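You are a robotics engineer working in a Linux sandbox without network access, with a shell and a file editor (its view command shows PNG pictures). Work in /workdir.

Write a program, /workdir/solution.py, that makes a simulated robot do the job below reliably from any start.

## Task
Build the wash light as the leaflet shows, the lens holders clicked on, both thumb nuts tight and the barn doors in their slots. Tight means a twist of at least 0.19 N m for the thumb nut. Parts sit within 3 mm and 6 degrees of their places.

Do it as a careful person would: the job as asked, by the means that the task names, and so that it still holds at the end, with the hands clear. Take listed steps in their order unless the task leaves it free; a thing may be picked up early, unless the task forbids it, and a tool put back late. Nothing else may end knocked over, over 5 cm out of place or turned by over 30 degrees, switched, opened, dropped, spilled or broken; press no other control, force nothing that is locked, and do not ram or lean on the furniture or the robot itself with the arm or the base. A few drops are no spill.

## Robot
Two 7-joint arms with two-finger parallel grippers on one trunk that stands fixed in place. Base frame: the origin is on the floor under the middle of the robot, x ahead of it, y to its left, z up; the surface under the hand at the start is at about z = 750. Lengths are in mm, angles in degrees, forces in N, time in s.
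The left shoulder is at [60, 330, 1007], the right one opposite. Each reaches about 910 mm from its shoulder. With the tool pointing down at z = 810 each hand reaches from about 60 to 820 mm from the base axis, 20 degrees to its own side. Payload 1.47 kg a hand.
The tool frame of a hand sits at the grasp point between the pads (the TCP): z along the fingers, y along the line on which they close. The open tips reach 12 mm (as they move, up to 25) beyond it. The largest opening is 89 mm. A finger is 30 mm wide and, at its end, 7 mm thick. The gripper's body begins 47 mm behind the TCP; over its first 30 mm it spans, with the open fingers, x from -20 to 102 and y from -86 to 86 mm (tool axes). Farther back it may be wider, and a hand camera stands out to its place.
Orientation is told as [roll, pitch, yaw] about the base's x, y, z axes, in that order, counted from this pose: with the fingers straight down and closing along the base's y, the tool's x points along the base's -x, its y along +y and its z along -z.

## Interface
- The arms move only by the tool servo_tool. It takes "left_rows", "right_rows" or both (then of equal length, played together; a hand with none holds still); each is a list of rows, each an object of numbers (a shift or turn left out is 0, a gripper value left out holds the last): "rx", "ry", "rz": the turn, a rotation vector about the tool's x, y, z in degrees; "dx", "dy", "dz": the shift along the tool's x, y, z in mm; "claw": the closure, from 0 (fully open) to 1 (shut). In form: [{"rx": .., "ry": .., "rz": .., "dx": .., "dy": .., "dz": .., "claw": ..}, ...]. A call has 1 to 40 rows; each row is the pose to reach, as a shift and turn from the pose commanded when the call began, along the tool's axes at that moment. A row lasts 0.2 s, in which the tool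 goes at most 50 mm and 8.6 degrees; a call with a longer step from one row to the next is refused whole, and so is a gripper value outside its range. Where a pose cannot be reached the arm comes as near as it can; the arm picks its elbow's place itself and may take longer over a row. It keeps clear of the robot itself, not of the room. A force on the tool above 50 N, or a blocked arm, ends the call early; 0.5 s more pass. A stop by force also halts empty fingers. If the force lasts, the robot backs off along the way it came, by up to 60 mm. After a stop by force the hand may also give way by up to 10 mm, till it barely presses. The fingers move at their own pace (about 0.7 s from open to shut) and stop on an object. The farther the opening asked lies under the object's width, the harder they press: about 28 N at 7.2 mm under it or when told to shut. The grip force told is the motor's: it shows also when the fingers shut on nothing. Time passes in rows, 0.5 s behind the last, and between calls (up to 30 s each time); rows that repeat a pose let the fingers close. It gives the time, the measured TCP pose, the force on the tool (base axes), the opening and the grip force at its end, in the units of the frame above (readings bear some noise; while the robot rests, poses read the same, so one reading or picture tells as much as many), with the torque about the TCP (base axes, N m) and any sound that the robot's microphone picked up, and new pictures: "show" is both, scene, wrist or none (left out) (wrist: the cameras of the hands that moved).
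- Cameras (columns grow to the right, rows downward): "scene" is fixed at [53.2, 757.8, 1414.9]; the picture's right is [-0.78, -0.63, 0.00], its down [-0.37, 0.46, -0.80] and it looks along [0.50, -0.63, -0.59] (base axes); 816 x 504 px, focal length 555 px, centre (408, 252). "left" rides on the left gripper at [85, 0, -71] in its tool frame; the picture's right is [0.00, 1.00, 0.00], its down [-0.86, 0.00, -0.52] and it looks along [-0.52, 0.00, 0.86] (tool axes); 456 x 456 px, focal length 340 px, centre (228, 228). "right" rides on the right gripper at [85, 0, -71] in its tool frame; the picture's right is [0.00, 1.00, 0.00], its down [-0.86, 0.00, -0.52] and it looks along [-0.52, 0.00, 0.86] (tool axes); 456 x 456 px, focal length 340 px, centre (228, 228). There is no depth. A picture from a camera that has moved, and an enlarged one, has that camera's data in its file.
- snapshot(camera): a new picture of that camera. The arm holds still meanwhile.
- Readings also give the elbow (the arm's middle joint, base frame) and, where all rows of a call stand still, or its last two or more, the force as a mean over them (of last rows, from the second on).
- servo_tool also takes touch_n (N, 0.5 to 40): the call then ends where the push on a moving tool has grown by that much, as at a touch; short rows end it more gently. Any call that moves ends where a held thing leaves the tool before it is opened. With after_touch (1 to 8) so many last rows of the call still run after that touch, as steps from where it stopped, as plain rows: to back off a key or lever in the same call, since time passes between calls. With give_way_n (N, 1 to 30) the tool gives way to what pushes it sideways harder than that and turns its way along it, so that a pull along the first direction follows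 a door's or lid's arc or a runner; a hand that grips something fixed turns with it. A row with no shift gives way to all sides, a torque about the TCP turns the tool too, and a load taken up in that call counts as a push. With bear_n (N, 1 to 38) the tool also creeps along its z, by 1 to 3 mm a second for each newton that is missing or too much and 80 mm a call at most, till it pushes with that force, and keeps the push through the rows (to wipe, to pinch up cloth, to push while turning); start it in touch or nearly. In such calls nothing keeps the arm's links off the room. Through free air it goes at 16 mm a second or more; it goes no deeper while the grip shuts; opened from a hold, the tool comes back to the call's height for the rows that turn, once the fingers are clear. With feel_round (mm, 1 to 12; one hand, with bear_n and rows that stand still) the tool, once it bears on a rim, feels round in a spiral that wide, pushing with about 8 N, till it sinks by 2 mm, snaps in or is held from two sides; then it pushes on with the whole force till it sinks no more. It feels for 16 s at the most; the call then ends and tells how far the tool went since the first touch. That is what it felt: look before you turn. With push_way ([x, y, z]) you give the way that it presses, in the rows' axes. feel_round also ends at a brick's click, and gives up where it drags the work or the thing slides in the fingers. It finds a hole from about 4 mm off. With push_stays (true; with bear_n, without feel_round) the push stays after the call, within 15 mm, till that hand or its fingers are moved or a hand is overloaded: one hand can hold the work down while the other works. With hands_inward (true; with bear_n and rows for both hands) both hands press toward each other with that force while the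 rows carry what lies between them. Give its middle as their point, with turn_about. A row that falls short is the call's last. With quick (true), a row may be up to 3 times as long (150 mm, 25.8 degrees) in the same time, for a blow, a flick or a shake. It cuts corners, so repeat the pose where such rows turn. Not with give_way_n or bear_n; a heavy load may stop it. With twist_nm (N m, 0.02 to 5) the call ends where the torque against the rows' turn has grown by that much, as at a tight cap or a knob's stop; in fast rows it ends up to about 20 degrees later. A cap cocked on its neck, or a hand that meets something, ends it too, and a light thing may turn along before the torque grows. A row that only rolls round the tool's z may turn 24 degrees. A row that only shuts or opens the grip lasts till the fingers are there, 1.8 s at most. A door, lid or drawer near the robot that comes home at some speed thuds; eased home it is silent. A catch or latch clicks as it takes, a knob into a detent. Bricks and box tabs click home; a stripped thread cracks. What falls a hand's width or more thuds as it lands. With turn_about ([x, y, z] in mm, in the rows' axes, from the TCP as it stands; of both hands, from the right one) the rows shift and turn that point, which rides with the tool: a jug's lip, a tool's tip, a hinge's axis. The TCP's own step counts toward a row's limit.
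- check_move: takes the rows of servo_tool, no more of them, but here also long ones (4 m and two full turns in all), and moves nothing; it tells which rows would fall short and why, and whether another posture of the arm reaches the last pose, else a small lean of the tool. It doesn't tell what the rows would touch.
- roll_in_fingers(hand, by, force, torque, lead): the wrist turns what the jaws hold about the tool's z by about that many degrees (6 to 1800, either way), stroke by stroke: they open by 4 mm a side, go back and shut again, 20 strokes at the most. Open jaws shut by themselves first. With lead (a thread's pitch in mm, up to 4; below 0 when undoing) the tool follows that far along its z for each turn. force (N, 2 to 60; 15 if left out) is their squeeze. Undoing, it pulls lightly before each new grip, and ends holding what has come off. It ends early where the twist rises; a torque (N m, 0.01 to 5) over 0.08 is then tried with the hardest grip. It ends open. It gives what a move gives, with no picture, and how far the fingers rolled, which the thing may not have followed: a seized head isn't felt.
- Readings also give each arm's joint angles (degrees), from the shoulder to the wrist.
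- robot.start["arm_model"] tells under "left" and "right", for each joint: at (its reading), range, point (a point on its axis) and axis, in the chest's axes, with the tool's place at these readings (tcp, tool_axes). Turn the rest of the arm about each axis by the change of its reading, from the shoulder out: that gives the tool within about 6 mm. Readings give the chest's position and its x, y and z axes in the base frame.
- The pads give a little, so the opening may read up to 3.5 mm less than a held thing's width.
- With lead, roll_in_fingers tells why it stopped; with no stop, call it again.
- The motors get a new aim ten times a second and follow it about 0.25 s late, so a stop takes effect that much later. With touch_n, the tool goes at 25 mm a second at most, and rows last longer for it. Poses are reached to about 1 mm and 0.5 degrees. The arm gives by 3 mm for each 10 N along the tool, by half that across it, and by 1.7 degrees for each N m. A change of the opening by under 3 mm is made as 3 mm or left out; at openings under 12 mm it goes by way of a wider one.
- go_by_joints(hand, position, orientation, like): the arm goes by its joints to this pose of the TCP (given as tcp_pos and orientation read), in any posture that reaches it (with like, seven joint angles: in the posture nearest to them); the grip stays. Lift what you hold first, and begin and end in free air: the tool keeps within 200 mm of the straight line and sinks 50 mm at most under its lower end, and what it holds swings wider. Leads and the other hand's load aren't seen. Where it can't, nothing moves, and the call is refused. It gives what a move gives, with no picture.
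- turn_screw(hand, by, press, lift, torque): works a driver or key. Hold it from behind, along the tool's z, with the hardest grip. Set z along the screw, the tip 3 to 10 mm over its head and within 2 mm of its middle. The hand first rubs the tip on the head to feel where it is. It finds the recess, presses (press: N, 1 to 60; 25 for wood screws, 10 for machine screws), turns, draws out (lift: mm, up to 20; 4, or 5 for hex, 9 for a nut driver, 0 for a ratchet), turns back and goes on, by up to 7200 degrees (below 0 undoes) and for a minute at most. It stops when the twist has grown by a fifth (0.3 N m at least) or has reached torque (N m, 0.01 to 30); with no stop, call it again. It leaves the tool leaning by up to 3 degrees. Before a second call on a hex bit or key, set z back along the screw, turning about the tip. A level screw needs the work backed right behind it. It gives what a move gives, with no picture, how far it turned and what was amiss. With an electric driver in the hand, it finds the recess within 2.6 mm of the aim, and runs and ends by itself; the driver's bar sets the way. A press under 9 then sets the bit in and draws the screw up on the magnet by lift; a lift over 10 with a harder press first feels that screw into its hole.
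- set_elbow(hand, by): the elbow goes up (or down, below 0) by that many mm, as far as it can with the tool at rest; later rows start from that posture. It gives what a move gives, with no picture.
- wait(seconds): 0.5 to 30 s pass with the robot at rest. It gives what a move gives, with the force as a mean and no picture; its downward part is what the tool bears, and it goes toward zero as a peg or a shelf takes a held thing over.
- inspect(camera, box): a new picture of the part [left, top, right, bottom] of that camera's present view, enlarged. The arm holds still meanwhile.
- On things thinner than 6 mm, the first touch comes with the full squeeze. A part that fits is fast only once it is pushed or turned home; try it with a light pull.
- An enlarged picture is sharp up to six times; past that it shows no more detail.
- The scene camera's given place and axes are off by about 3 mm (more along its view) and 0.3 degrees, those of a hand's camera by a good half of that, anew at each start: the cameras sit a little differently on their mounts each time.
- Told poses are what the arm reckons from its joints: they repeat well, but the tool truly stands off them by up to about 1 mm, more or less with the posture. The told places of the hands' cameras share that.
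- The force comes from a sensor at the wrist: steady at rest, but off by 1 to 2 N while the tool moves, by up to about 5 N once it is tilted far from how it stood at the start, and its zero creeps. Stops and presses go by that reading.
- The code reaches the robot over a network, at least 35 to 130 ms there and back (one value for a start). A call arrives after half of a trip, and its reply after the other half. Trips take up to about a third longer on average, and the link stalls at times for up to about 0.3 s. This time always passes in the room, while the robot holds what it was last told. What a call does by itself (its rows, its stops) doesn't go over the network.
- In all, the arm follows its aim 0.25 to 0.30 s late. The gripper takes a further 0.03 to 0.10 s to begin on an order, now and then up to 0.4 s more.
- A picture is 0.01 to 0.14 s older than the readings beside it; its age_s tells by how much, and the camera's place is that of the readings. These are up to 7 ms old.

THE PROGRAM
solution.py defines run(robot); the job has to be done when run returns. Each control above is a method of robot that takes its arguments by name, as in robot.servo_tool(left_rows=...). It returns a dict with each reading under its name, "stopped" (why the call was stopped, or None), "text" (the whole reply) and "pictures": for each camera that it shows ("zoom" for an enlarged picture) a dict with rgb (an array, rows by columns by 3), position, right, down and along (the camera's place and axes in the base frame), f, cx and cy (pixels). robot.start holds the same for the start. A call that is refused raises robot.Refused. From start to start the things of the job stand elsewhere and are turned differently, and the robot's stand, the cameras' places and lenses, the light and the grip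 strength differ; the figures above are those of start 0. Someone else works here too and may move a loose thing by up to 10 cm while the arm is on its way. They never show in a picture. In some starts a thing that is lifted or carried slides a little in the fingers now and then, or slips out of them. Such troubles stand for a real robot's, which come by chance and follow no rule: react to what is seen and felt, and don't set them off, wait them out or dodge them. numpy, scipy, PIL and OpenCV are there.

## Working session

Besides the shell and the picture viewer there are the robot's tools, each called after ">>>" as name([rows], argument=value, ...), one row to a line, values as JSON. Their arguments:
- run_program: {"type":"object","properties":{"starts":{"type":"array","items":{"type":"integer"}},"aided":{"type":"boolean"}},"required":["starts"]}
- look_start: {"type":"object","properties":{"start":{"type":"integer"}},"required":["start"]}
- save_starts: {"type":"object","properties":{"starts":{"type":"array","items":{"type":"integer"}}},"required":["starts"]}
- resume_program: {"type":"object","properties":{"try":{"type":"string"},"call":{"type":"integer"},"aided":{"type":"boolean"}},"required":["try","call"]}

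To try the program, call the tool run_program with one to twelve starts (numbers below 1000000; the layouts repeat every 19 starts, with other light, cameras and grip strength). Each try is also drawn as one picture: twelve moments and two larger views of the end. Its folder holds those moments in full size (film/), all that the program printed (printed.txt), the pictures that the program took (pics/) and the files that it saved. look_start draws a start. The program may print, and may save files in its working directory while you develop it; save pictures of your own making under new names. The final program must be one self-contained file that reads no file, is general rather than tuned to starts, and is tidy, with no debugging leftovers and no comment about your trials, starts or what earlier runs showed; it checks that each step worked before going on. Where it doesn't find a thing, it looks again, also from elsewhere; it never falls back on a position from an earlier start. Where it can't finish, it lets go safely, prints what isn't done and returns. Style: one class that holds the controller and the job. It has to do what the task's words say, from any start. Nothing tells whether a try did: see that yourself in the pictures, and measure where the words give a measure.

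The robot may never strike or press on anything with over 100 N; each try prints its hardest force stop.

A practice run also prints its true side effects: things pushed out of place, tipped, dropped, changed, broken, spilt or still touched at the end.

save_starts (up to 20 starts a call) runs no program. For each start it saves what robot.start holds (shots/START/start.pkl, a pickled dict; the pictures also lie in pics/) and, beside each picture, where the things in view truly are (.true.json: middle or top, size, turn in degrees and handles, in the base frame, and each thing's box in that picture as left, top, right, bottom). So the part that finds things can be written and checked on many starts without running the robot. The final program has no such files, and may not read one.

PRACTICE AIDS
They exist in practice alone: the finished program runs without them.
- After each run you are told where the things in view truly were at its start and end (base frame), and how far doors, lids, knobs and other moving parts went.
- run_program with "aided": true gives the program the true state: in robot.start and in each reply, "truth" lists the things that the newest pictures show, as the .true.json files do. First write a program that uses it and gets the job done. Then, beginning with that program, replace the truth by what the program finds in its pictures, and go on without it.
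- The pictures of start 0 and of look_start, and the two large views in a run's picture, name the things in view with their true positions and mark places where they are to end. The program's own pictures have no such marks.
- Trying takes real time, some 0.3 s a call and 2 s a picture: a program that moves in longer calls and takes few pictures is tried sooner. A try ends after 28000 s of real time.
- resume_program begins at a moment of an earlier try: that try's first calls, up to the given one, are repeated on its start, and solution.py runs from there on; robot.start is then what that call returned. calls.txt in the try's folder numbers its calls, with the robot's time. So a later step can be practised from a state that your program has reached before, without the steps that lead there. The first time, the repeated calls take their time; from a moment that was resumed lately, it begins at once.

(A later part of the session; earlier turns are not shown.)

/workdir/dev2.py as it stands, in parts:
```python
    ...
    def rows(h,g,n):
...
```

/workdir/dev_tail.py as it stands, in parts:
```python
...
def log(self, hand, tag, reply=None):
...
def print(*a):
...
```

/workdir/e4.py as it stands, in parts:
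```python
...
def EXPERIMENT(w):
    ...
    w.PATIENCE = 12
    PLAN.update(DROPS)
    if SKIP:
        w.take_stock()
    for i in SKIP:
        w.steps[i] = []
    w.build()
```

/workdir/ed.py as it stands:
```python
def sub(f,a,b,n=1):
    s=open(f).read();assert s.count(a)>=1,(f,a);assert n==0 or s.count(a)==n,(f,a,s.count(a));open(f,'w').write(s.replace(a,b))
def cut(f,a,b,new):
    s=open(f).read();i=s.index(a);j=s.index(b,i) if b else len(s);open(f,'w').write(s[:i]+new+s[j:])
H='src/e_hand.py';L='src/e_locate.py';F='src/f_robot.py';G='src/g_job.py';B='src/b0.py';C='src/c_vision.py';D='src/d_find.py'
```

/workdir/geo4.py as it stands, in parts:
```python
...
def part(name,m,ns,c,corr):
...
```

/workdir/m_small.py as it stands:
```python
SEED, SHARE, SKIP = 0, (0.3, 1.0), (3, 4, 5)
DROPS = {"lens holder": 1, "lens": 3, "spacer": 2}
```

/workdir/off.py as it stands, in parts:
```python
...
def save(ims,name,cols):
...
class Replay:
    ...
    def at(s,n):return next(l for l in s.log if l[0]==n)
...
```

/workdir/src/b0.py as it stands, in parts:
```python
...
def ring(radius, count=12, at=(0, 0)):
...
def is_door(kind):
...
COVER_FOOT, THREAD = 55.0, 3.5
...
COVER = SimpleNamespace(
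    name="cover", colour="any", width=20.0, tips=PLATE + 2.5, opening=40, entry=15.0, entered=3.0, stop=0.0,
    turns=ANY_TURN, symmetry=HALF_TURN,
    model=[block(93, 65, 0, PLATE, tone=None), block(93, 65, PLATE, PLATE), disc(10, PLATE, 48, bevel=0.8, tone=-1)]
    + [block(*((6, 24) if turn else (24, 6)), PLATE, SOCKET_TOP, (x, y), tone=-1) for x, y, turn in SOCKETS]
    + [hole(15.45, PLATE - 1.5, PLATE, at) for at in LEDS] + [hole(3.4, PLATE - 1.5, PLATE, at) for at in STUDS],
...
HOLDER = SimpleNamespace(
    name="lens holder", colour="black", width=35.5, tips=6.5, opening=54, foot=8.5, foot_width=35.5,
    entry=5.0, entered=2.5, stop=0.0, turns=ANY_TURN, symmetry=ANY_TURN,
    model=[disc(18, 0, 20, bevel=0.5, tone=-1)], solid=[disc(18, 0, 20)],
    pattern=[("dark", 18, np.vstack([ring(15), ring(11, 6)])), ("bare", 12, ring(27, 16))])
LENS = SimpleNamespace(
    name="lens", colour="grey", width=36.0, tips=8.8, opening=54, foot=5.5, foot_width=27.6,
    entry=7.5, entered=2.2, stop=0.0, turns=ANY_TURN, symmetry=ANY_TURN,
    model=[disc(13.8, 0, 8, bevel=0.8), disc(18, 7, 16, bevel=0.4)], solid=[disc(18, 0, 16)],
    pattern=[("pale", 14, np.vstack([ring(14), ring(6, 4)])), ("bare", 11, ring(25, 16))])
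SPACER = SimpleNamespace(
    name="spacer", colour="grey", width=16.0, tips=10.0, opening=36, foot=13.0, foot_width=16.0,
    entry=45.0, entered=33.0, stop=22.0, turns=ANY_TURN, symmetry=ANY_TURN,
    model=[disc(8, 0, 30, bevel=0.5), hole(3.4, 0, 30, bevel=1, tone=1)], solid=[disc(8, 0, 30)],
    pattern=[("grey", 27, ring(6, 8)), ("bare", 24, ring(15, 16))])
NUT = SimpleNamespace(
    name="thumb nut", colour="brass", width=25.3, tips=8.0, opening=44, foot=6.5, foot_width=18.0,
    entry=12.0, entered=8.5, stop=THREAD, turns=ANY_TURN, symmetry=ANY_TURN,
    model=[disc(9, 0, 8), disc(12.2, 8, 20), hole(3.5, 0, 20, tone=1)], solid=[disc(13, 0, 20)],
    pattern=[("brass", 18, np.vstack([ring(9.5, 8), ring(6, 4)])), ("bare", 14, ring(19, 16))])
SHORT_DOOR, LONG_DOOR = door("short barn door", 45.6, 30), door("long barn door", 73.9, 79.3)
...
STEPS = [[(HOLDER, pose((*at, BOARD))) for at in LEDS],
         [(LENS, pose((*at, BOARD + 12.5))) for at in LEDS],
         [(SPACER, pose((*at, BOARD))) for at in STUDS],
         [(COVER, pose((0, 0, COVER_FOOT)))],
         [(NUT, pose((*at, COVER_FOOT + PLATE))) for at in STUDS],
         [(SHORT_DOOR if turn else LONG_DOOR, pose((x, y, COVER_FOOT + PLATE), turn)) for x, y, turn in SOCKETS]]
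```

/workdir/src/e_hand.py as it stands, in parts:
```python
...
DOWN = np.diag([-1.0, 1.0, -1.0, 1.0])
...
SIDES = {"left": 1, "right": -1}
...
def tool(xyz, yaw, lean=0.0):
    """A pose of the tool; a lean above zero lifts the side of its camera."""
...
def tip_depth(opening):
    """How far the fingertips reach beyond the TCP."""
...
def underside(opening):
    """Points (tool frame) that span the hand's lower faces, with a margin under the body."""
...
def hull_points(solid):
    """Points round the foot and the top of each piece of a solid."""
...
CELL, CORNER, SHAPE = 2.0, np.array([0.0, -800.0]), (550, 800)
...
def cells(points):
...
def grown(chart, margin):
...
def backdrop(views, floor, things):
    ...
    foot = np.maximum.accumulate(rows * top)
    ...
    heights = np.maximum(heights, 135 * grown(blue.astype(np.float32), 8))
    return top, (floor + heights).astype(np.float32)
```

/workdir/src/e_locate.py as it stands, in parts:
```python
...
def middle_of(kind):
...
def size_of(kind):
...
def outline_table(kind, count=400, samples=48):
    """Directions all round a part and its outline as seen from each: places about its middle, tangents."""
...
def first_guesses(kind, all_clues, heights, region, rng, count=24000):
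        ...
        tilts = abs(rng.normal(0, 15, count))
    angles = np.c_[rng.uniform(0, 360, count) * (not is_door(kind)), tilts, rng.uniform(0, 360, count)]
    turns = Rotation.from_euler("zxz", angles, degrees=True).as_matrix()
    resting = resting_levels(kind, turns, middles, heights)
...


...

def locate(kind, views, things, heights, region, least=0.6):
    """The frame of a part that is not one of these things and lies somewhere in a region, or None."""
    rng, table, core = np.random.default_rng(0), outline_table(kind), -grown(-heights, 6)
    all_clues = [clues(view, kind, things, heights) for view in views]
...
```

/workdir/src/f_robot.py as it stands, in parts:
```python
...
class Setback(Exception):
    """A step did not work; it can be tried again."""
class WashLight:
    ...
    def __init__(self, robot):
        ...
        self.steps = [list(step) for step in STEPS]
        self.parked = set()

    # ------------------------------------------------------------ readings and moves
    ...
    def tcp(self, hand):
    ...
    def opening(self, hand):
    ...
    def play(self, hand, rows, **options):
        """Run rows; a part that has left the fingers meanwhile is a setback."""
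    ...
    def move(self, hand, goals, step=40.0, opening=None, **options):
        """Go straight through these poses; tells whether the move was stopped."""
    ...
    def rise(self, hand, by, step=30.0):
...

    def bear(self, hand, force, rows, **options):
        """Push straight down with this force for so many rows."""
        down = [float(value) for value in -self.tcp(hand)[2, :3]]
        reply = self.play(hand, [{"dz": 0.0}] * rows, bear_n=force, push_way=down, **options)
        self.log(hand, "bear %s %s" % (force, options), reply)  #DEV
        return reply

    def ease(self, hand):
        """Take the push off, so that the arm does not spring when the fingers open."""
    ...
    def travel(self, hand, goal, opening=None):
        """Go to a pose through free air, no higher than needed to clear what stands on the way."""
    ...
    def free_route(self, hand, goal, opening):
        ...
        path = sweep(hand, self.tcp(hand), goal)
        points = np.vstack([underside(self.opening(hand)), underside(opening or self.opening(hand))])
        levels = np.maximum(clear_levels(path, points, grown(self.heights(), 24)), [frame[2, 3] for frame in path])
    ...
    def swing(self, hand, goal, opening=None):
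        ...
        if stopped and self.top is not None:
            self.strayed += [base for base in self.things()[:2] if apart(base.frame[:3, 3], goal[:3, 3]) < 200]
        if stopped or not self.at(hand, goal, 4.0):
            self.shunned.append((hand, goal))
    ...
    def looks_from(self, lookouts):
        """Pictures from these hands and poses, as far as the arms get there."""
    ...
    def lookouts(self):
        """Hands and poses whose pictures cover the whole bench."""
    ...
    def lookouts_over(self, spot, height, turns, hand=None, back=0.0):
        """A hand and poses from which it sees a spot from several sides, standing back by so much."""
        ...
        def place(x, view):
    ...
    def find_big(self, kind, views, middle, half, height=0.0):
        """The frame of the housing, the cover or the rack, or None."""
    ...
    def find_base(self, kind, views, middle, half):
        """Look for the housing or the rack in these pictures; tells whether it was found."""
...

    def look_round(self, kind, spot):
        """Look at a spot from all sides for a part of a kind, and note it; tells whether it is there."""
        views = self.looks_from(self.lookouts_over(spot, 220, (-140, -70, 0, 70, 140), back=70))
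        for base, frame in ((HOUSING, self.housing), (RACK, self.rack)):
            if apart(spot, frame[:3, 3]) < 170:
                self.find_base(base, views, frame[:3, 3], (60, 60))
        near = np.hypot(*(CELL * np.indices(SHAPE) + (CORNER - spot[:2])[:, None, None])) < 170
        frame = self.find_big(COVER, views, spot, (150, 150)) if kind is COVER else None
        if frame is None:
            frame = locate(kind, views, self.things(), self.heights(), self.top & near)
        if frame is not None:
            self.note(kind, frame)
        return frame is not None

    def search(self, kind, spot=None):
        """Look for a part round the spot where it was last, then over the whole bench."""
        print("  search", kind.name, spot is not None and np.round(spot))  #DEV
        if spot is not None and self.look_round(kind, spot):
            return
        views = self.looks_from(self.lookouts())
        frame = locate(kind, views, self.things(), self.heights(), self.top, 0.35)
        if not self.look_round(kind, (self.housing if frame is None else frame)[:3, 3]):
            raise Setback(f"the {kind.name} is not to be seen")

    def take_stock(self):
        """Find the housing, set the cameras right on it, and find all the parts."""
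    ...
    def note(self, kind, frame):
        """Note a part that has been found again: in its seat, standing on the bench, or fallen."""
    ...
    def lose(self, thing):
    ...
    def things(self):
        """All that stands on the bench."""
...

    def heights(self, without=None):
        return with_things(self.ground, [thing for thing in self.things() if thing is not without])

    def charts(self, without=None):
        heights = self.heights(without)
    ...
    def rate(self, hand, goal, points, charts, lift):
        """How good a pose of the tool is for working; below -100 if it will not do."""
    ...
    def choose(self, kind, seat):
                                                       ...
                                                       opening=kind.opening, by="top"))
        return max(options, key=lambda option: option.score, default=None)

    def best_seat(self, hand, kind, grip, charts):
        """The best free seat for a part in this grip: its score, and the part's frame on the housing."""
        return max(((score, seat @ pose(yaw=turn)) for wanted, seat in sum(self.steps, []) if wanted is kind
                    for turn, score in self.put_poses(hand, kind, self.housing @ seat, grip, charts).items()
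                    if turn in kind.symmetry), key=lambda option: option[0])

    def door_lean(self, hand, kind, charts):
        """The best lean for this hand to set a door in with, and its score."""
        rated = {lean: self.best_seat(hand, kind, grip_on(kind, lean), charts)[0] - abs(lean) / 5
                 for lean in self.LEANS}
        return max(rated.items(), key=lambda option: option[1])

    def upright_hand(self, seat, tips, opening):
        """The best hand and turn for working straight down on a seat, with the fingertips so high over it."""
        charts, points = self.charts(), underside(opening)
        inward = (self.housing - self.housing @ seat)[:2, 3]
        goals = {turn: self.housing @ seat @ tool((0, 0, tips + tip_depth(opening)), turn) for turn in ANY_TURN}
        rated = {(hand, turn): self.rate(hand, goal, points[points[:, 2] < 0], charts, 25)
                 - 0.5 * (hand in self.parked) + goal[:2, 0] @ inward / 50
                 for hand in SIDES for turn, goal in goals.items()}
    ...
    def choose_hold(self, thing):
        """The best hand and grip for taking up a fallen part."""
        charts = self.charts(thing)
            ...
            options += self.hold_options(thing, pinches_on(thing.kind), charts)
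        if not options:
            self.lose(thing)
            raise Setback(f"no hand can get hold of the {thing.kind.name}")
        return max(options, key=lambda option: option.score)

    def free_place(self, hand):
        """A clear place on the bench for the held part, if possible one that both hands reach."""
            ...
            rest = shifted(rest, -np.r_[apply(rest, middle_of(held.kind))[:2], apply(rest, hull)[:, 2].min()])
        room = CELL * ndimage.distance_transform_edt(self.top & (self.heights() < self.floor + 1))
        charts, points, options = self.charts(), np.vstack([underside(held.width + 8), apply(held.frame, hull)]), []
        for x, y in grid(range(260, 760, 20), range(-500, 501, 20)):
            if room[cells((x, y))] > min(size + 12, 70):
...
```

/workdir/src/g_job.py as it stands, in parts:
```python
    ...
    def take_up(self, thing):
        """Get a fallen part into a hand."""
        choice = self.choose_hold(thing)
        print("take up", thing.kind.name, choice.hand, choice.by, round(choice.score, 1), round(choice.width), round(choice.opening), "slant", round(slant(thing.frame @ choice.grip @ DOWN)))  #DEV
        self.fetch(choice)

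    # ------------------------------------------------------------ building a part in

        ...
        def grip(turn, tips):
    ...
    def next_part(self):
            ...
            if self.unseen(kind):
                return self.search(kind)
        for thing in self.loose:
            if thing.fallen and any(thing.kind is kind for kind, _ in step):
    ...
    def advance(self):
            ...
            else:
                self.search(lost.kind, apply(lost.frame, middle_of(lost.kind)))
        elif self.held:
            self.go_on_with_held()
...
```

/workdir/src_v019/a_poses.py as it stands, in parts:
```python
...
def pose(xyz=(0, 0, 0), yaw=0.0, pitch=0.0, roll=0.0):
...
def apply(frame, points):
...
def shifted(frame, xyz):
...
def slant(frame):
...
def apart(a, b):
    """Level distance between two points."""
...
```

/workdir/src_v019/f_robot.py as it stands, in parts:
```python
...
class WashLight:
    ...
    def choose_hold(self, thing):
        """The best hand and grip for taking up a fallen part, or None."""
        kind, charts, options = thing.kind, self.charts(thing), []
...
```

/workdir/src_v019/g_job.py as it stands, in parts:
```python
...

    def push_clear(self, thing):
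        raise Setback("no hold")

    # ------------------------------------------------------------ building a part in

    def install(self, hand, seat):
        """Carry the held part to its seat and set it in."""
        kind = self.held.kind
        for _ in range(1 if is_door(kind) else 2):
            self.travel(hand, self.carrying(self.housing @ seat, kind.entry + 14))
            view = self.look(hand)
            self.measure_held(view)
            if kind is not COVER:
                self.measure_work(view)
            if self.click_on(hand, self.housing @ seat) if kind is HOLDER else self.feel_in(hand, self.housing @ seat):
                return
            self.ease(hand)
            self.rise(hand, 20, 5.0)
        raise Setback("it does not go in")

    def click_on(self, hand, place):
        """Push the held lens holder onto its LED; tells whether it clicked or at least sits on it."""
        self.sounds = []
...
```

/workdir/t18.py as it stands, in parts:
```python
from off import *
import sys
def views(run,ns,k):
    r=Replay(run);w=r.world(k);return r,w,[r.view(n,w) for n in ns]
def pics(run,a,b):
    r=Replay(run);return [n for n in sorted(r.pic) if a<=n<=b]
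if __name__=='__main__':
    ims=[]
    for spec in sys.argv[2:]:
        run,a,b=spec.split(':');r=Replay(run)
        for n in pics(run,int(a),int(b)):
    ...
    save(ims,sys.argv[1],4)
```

View /workdir/pics/h6.png

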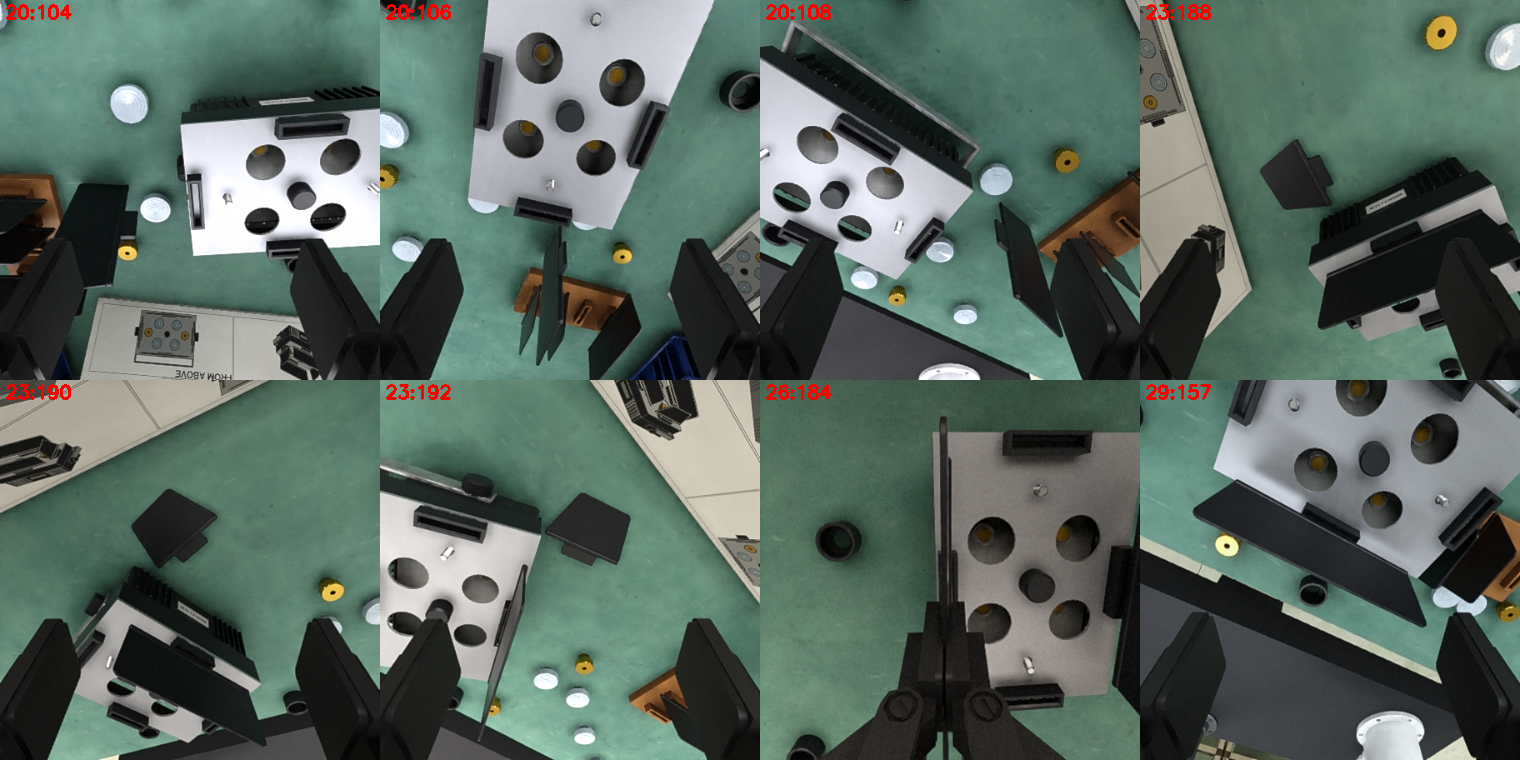

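```bash
cd /workdir && python3 - <<'EOF'
from ed import *
sub(L,'''    angles = np.c_[rng.uniform(0, 360, count) * (not is_door(kind)), tilts, rng.uniform(0, 360, count)]
''','''    spins = rng.uniform(0, 360, count) * (rng.random(count) < (0.35 if is_door(kind) else 1))
    angles = np.c_[spins, tilts, rng.uniform(0, 360, count)]
''')
sub(L,'''def locate(kind, views, things, heights, region, least=0.6):''','''def locate(kind, views, things, heights, region, rng, least=0.6):''')
sub(L,'''    rng, table, core = np.random.default_rng(0), outline_table(kind), -grown(-heights, 6)''','''    table, core = outline_table(kind), -grown(-heights, 6)''')
cut(F,'    def look_round(','    def take_stock(','''    def look_round(self, kind, spot):
        """Look at a spot from all sides for a part of a kind, and note it; tells whether it is there."""
        turns = np.arange(-140, 141, 70) + self.rng.uniform(-12, 12)
        views = self.looks_from(self.lookouts_over(spot, 200 + size_of(kind), turns, back=70))
        for base in self.bases_near(spot):
            self.find_base(base.kind, views, base.frame[:3, 3], (60, 60))
        near = np.hypot(*(CELL * np.indices(SHAPE) + (CORNER - spot[:2])[:, None, None])) < 170
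        frame = self.find_big(COVER, views, spot, (150, 150)) if kind is COVER else None
        if frame is None and (self.top & near).any():
            frame = locate(kind, views, self.things(), self.heights(), self.top & near, self.rng)
        if frame is not None:
            self.note(kind, frame)
        return frame is not None

    def search(self, kind, spot):
        """Look for a part round the spot where it was last, then over the whole bench."""
        print("  search", kind.name, np.round(spot))  #DEV
        if self.look_round(kind, spot):
            return
        views = self.looks_from(self.lookouts())
        frame = locate(kind, views, self.things(), self.heights(), self.top, self.rng, 0.35)
        if frame is None or not self.look_round(kind, apply(frame, middle_of(kind))):
            raise Setback(f"the {kind.name} is not to be seen")

''')
sub(F,'''            self.strayed += [base for base in self.things()[:2] if apart(base.frame[:3, 3], goal[:3, 3]) < 200]
''','''            self.strayed += self.bases_near(goal[:3, 3])
''')
sub(F,'''    def heights(self, without=None):''','''    def bases_near(self, spot):
        return [base for base in self.things()[:2] if apart(base.frame[:3, 3], spot) < 190]

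    def heights(self, without=None):''')
sub(F,'''        self.parked = set()
''','''        self.parked, self.last_seen, self.rng = set(), {}, np.random.default_rng(0)
''')
sub(D.replace('d_find','e_hand'),'''    return top, (floor + heights).astype(np.float32)''','''    return top & (heights == 0), (floor + heights).astype(np.float32)''')
sub(G,'''                return self.search(kind)
''','''                return self.search(kind, self.last_seen.get(kind.name, self.housing[:3, 3]))
''')
sub(G,'''                self.search(lost.kind, apply(lost.frame, middle_of(lost.kind)))
''','''                self.last_seen[lost.kind.name] = apply(lost.frame, middle_of(lost.kind))
                self.search(lost.kind, self.last_seen[lost.kind.name])
''')
sub(F,'''        """The best hand and grip for taking up a fallen part."""''','''        """The best hand and grip for taking up a fallen part, or None."""''')
sub(F,'''        if not options:
            self.lose(thing)
            raise Setback(f"no hand can get hold of the {thing.kind.name}")
        return max(options, key=lambda option: option.score)
''','''        return max(options, key=lambda option: option.score, default=None)

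    def choose_push(self, thing):
        """The best hand, pose and way for pushing a part along the bench to where there is more room, or None."""
        hull = apply(thing.frame, np.vstack(hull_points(thing.kind.solid)))
        middle = np.r_[apply(thing.frame, middle_of(thing.kind))[:2], self.floor + 1]
        room, points, options = self.room(thing), underside(0), []
        before, after = self.charts(), self.charts(thing)
        for way, length in itertools.product(np.c_[ring(1, 16), np.zeros(16)], (60, 110)):
            blocked = [np.mean(room[cells(hull + share * length * way)] == 0) for share in (0, 0.3, 0.6, 1)]
            if max(blocked) > blocked[0] + 0.03:
                continue
            start, stroke = middle - (24 + np.max((middle - hull) @ way)) * way, (length + 15) * way
            for hand, yaw, lean in itertools.product(SIDES, range(0, 360, 30), (0, 20, 35)):
                goal = tool(start + (0, 0, 15 * np.sin(np.radians(lean))), yaw, lean) @ pose((0, 0, -tip_depth(0)))
                rating = min(self.rate(hand, shifted(goal, share * stroke), points, after if share else before, 40)
                             for share in (0, 0.3, 0.6, 1))
                score = rating + min(room[cells(middle + length * way)], 130) / 10 - lean / 15
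                options.append(SimpleNamespace(score=score, hand=hand, goal=goal, stroke=stroke))
        return max((option for option in options if option.score > -100), key=lambda option: option.score, default=None)
''')
sub(F,'''        room = CELL * ndimage.distance_transform_edt(self.top & (self.heights() < self.floor + 1))
        charts, points, options = self.charts(), np.vstack([underside(held.width + 8), apply(held.frame, hull)]), []
''','''        room, charts, options = self.room(), self.charts(), []
        points = np.vstack([underside(held.width + 8), apply(held.frame, hull)])
''')
sub(F,'''    def charts(self, without=None):''','''    def room(self, without=None):
        """A map of how far the bench is bare round each place."""
        return CELL * ndimage.distance_transform_edt(self.top & (self.heights(without) < self.floor + 1))

    def charts(self, without=None):''')
sub(G,'''        choice = self.choose_hold(thing)
''','''        choice = self.choose_hold(thing)
        if choice is None:
            return self.push_clear(thing)
''')
sub(G,'''    # ------------------------------------------------------------ building a part in''','''    def push_clear(self, thing):
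        """Push a part that no hand can get hold of with the shut fingers, and look for it afterwards."""
        push = self.choose_push(thing)
        if push is None:
            self.lose(thing)
            raise Setback(f"no hand can get at the {thing.kind.name}")
        print("take up: push", thing.kind.name, push.hand, round(push.score, 1), push.stroke.round())  #DEV
        hand = push.hand
        self.travel(hand, shifted(push.goal, (0, 0, 40)), 0)
        self.move(hand, [shifted(push.goal, (0, 0, 8))], 5.0, touch_n=4)
        self.move(hand, [shifted(push.goal, (0, 0, -3))], 1.0, touch_n=2)
        self.ease(hand)
        self.shunned.append((hand, push.goal))
        if self.at(hand, push.goal, 6.0):
            self.move(hand, [shifted(self.tcp(hand), push.stroke)], 5.0, touch_n=10)
            self.log(hand, "pushed")  #DEV
            thing.frame = shifted(thing.frame, 0.8 * (self.tcp(hand) - push.goal)[:3, 3])
            self.move(hand, [shifted(self.tcp(hand), -0.08 * push.stroke)], 5.0)
        self.rise(hand, 60, 9.0)
        self.lose(thing)

    # ------------------------------------------------------------ building a part in''')
sub(F,'underside(opening or self.opening(hand))','underside(self.opening(hand) if opening is None else opening)')
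sub('e4.py','''    if SKIP:
        w.take_stock()
''','''    if SKIP:
        w.take_stock()
    if 2 in SKIP and 3 not in SKIP:
        global COVER_FOOT
        COVER_FOOT -= 5.5
        for st in STEPS[3:]:
            for k, s in st:
                s[2, 3] -= 5.5
    if 4 in SKIP:
        pass
''')
EOF
cat > m_door.py <<'EOF'
SEED, SHARE, SKIP = 1, (0.25, 0.9), (0, 1, 2, 4)
DROPS = {"short barn door": 2, "long barn door": 1}
EOF
cat > t19.py <<'EOF'
from off import *
from t18 import *
import io,contextlib
K={k.name:k for k in(COVER,HOLDER,LENS,SPACER,NUT,SHORT_DOOR,LONG_DOOR)}
def test(run,a,b,state,kind,spot,prep=None):
    r,w,vs=views(run,pics(run,a,b),state);kind=K[kind];spot=np.array(spot,float);w.parked=set()
    w.top&=w.ground<=750
    if prep:prep(w)
    reg=w.top&(np.hypot(*(np.indices(SHAPE)*CELL+(CORNER-spot[:2])[:,None,None]))<170)
    f=locate(kind,vs,w.things(),w.heights(),reg,np.random.default_rng(0))
    if f is None:return
    w.note(kind,f);t=w.loose[-1];t0=time.time();h=w.choose_hold(t)
    print(h and (h.hand,h.by,round(h.score,1),h.width,round(slant(f@h.grip@DOWN))),round(time.time()-t0,1));t0=time.time()
    p=w.choose_push(t);print(p and (p.hand,round(p.score,1),p.goal[:3,3].round(),round(slant(p.goal@DOWN)),p.stroke.round()),round(time.time()-t0,1))
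    return w,t,vs
def rm(xy):
    def f(w):w.loose=[t for t in w.loose if not(is_door(t.kind) and apart(t.frame[:3,3],xy)<15)]
    return f
if __name__=='__main__':
    test('020_start20',101,112,3,'long barn door',(440,-37,902),rm((527,-245)))
    test('020_start23',185,196,4,'short barn door',(585,94,902),rm((492,-200)))
EOF
OMP_NUM_THREADS=1 python3 t19.py; python3 build.py dev e4.py m_door.py
```

```text
  locate 0.78 [ 449. -123.  825.] 84
  locate 0.78 [ 449. -123.  825.] 84
  locate 0.78 [ 449. -123.  825.] 84
  noted long barn door [ 449. -123.  825.] tilt 84
('right', 'side', np.float64(10.6), 2.0, 6) 0.1
None 0.5
  locate 0.89 [621.  97. 752.] 92
  noted short barn door [621.  97. 752.] tilt 92
None 0.1
None 0.3
1994 lines
```

```bash
cd /workdir && OMP_NUM_THREADS=1 python3 - <<'EOF'
from t19 import *
w,thing,vs=test('020_start23',185,196,4,'short barn door',(585,94,902),rm((492,-200)))
h=w.heights();im=np.clip((h-750)*1.5,0,255).astype(np.uint8);im=np.dstack([im,np.maximum(im,w.top*60).astype(np.uint8),im])
im=cv2.resize(im[180:400,330:560],None,fx=3,fy=3,interpolation=cv2.INTER_NEAREST)[::-1,::-1];save([im],'h7',1)
self=w
hull = apply(thing.frame, np.vstack(hull_points(thing.kind.solid)))
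middle = np.r_[apply(thing.frame, middle_of(thing.kind))[:2], self.floor + 1]
room, points = self.room(thing), underside(0)
before, after = self.charts(), self.charts(thing)
for way, length in itertools.product(np.c_[ring(1, 16), np.zeros(16)], (60, 110)):
    blocked = [np.mean(room[cells(hull + share * length * way)] == 0) for share in (0, 0.3, 0.6, 1)]
    start, stroke = middle - (24 + np.max((middle - hull) @ way)) * way, (length + 15) * way
    R=[]
    for hand, yaw, lean in itertools.product(SIDES, range(0, 360, 30), (0, 20, 35)):
        goal = tool(start + (0, 0, 15 * np.sin(np.radians(lean))), yaw, lean) @ pose((0, 0, -tip_depth(0)))
        R.append([self.rate(hand, shifted(goal, share * stroke), points, after if share else before, 40)>-100 for share in (0, 0.3, 0.6, 1)])
    print(way[:2].round(1),length,np.round(blocked,2),np.sum(R,0),np.all(R,1).sum())
EOF
```

```text
  locate 0.89 [621.  97. 752.] 92
  noted short barn door [621.  97. 752.] tilt 92
None 0.1
None 0.3
[1. 0.] 60 [0.   0.   0.   0.27] [0 0 0 3] 0
[1. 0.] 110 [0.   0.   0.38 0.5 ] [0 0 3 2] 0
[0.9 0.4] 60 [0.   0.   0.   0.21] [0 1 1 0] 0
[0.9 0.4] 110 [0.   0.   0.29 0.5 ] [0 1 0 0] 0
[0.7 0.7] 60 [0.   0.04 0.06 0.  ] [3 3 3 3] 3
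[0.7 0.7] 110 [0.   0.06 0.08 0.5 ] [3 3 3 0] 0
[0.4 0.9] 60 [0.   0.08 0.12 0.21] [28 19  5  3] 3
[0.4 0.9] 110 [0.   0.12 0.18 0.  ] [28  7  3  0] 0
[0. 1.] 60 [0.   0.08 0.17 0.29] [40 26  9  3] 1
[0. 1.] 110 [0.   0.17 0.31 0.5 ] [40 17  3  0] 0
[-0.4  0.9] 60 [0.   0.1  0.19 0.31] [29 18  4  1] 0
[-0.4  0.9] 110 [0.   0.19 0.33 0.5 ] [29  4  1  0] 0
[-0.7  0.7] 60 [0.   0.1  0.19 0.31] [13 19  4  2] 0
[-0.7  0.7] 110 [0.   0.17 0.52 1.  ] [13 15  2  0] 0
[-0.9  0.4] 60 [0.   0.08 0.22 0.44] [5 5 1 2] 0
[-0.9  0.4] 110 [0.   0.15 0.48 0.83] [5 3 2 0] 0
[-1.  0.] 60 [0.   0.04 0.12 0.25] [2 2 0 1] 0
[-1.  0.] 110 [0.   0.12 0.27 0.48] [2 0 1 0] 0
[-0.9 -0.4] 60 [0.   0.   0.02 0.04] [0 0 0 1] 0
[-0.9 -0.4] 110 [0.   0.02 0.04 0.04] [0 0 1 0] 0
[-0.7 -0.7] 60 [0. 0. 0. 0.] [0 0 0 1] 0
[-0.7 -0.7] 110 [0. 0. 0. 0.] [0 0 1 3] 0
[-0.4 -0.9] 60 [0. 0. 0. 0.] [1 0 0 1] 0
[-0.4 -0.9] 110 [0. 0. 0. 0.] [1 0 1 7] 0
[-0. -1.] 60 [0. 0. 0. 0.] [0 0 0 1] 0
[-0. -1.] 110 [0. 0. 0. 0.] [ 0  0  1 21] 0
[ 0.4 -0.9] 60 [0. 0. 0. 0.] [0 0 0 3] 0
[ 0.4 -0.9] 110 [0. 0. 0. 0.] [ 0  0  3 23] 0
[ 0.7 -0.7] 60 [0. 0. 0. 0.] [0 0 0 1] 0
[ 0.7 -0.7] 110 [0.   0.   0.08 0.5 ] [ 0  0  1 15] 0
[ 0.9 -0.4] 60 [0.   0.   0.   0.21] [0 0 0 1] 0
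[ 0.9 -0.4] 110 [0.   0.   0.29 0.5 ] [0 0 1 3] 0
```

View /workdir/pics/h7.png

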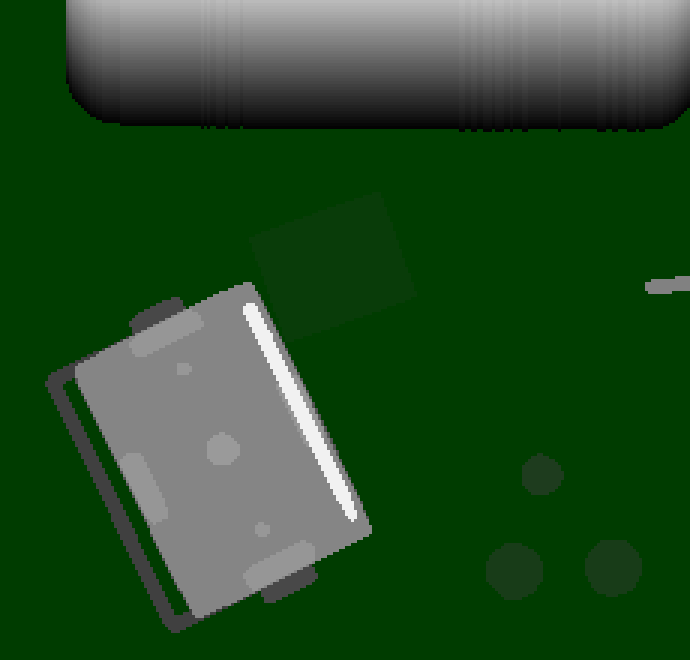

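```bash
cd /workdir && python3 - <<'EOF'
from ed import *
cut(F,'    def choose_push(','    def free_place(','''    def choose_push(self, thing):
        """The best way to push a part from behind, or draw it by its top, to where there is more room; or None."""
        hull = apply(thing.frame, np.vstack(hull_points(thing.kind.solid)))
        middle = np.r_[apply(thing.frame, middle_of(thing.kind))[:2], self.floor + 1]
        room, points, options = self.room(thing), underside(0), []
        before, after = self.charts(), self.charts(thing)
        for way, length in itertools.product(np.c_[ring(1, 16), np.zeros(16)], (60, 110)):
            blocked = [np.mean(room[cells(hull + share * length * way)] == 0) for share in (0, 0.3, 0.6, 1)]
            if max(blocked) > blocked[0] + 0.05:
                continue
            extent, top = np.max((middle - hull) @ way), np.array([0, 0, hull[:, 2].max() - self.floor])
            starts = [(middle - (extent + 24) * way, 1.5)]
            starts += [(middle + top + (extent / 3 if is_door(thing.kind) else 0) * way, 5.0)] * bool(top[2] < 40)
            for (start, force), hand, yaw, lean in itertools.product(starts, SIDES, range(0, 360, 30), (0, 20, 35)):
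                goal = tool(start, yaw, lean) @ pose((-15 * (lean > 0), 0, -tip_depth(0)))
                rating = min(self.rate(hand, shifted(goal, share * length * way), points, after if share else before, 40)
                             for share in (0, 0.3, 0.6, 1))
                score = rating + min(room[cells(middle + length * way)], 130) / 10 - lean / 15
                options.append(SimpleNamespace(score=score, hand=hand, goal=goal, stroke=length * way, force=force))
        return max((option for option in options if option.score > -100), key=lambda option: option.score, default=None)

''')
cut(G,'        print("take up: push"','    # ------------------------------------------------------------ building a part in','''        print("take up: push", thing.kind.name, push.hand, round(push.score, 1), push.stroke.round(), push.force, round(slant(push.goal @ DOWN)))  #DEV
        hand = push.hand
        self.travel(hand, shifted(push.goal, (0, 0, 40)), 0)
        self.shunned.append((hand, push.goal))
        if not self.move(hand, [shifted(push.goal, (0, 0, 5))], 5.0, touch_n=4):
            self.bear(hand, push.force, 5)
            self.move(hand, [shifted(self.tcp(hand), push.stroke)], 5.0, bear_n=push.force, push_way=self.down(hand))
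            self.log(hand, "pushed")  #DEV
            thing.frame = shifted(thing.frame, 0.8 * push.stroke)
        self.lose(thing)
        self.rise(hand, 60, 9.0)

''')
sub(F,'''    def bear(self, hand, force, rows, **options):
        """Push straight down with this force for so many rows."""
        down = [float(value) for value in -self.tcp(hand)[2, :3]]
        reply = self.play(hand, [{"dz": 0.0}] * rows, bear_n=force, push_way=down, **options)
''','''    def down(self, hand):
        """The way straight down, along the tool's axes."""
        return [float(value) for value in -self.tcp(hand)[2, :3]]

    def bear(self, hand, force, rows, **options):
        """Push straight down with this force for so many rows."""
        reply = self.play(hand, [{"dz": 0.0}] * rows, bear_n=force, push_way=self.down(hand), **options)
''')
open('e4.py','a').write('''
_choose_hold = WashLight.choose_hold
def choose_hold(w, thing):
    if getattr(w, "pushes", 0) < PUSHES and thing.frame[2, 3] < 760 and w.choose_push(thing):
        w.pushes = getattr(w, "pushes", 0) + 1
        return None
    return _choose_hold(w, thing)
WashLight.choose_hold = choose_hold
''')
EOF
echo "PUSHES = 1" >> m_door.py; echo "PUSHES = 0" >> m_small.py
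OMP_NUM_THREADS=1 python3 t19.py; python3 - <<'EOF'
from off import *
g=tool((0,0,0),0,30)@pose((-15,0,-tip_depth(0)));p=apply(g,underside(0));print(p[p[:,2].argmin()])
EOF
python3 build.py dev e4.py m_door.py
```

```text
  locate 0.78 [ 449. -123.  825.] 84
  locate 0.78 [ 449. -123.  825.] 84
  locate 0.78 [ 449. -123.  825.] 84
  noted long barn door [ 449. -123.  825.] tilt 84
('right', 'side', np.float64(10.6), 2.0, 6) 0.1
None 0.8
  locate 0.89 [621.  97. 752.] 92
  noted short barn door [621.  97. 752.] tilt 92
None 0.1
('left', np.float64(15.1), array([613.,  79., 782.]), 0, array([-23., -55.,   0.])) 0.7
[ 25.98  -7.   -15.  ]
2005 lines
```

```bash
cd /workdir && sed -i 's/pose((-15 \* (lean > 0), 0, -tip_depth(0)))/pose((15 * (lean > 0), 0, -tip_depth(0)))/' src/f_robot.py && python3 build.py dev e4.py m_door.py
```

```text
2005 lines
```

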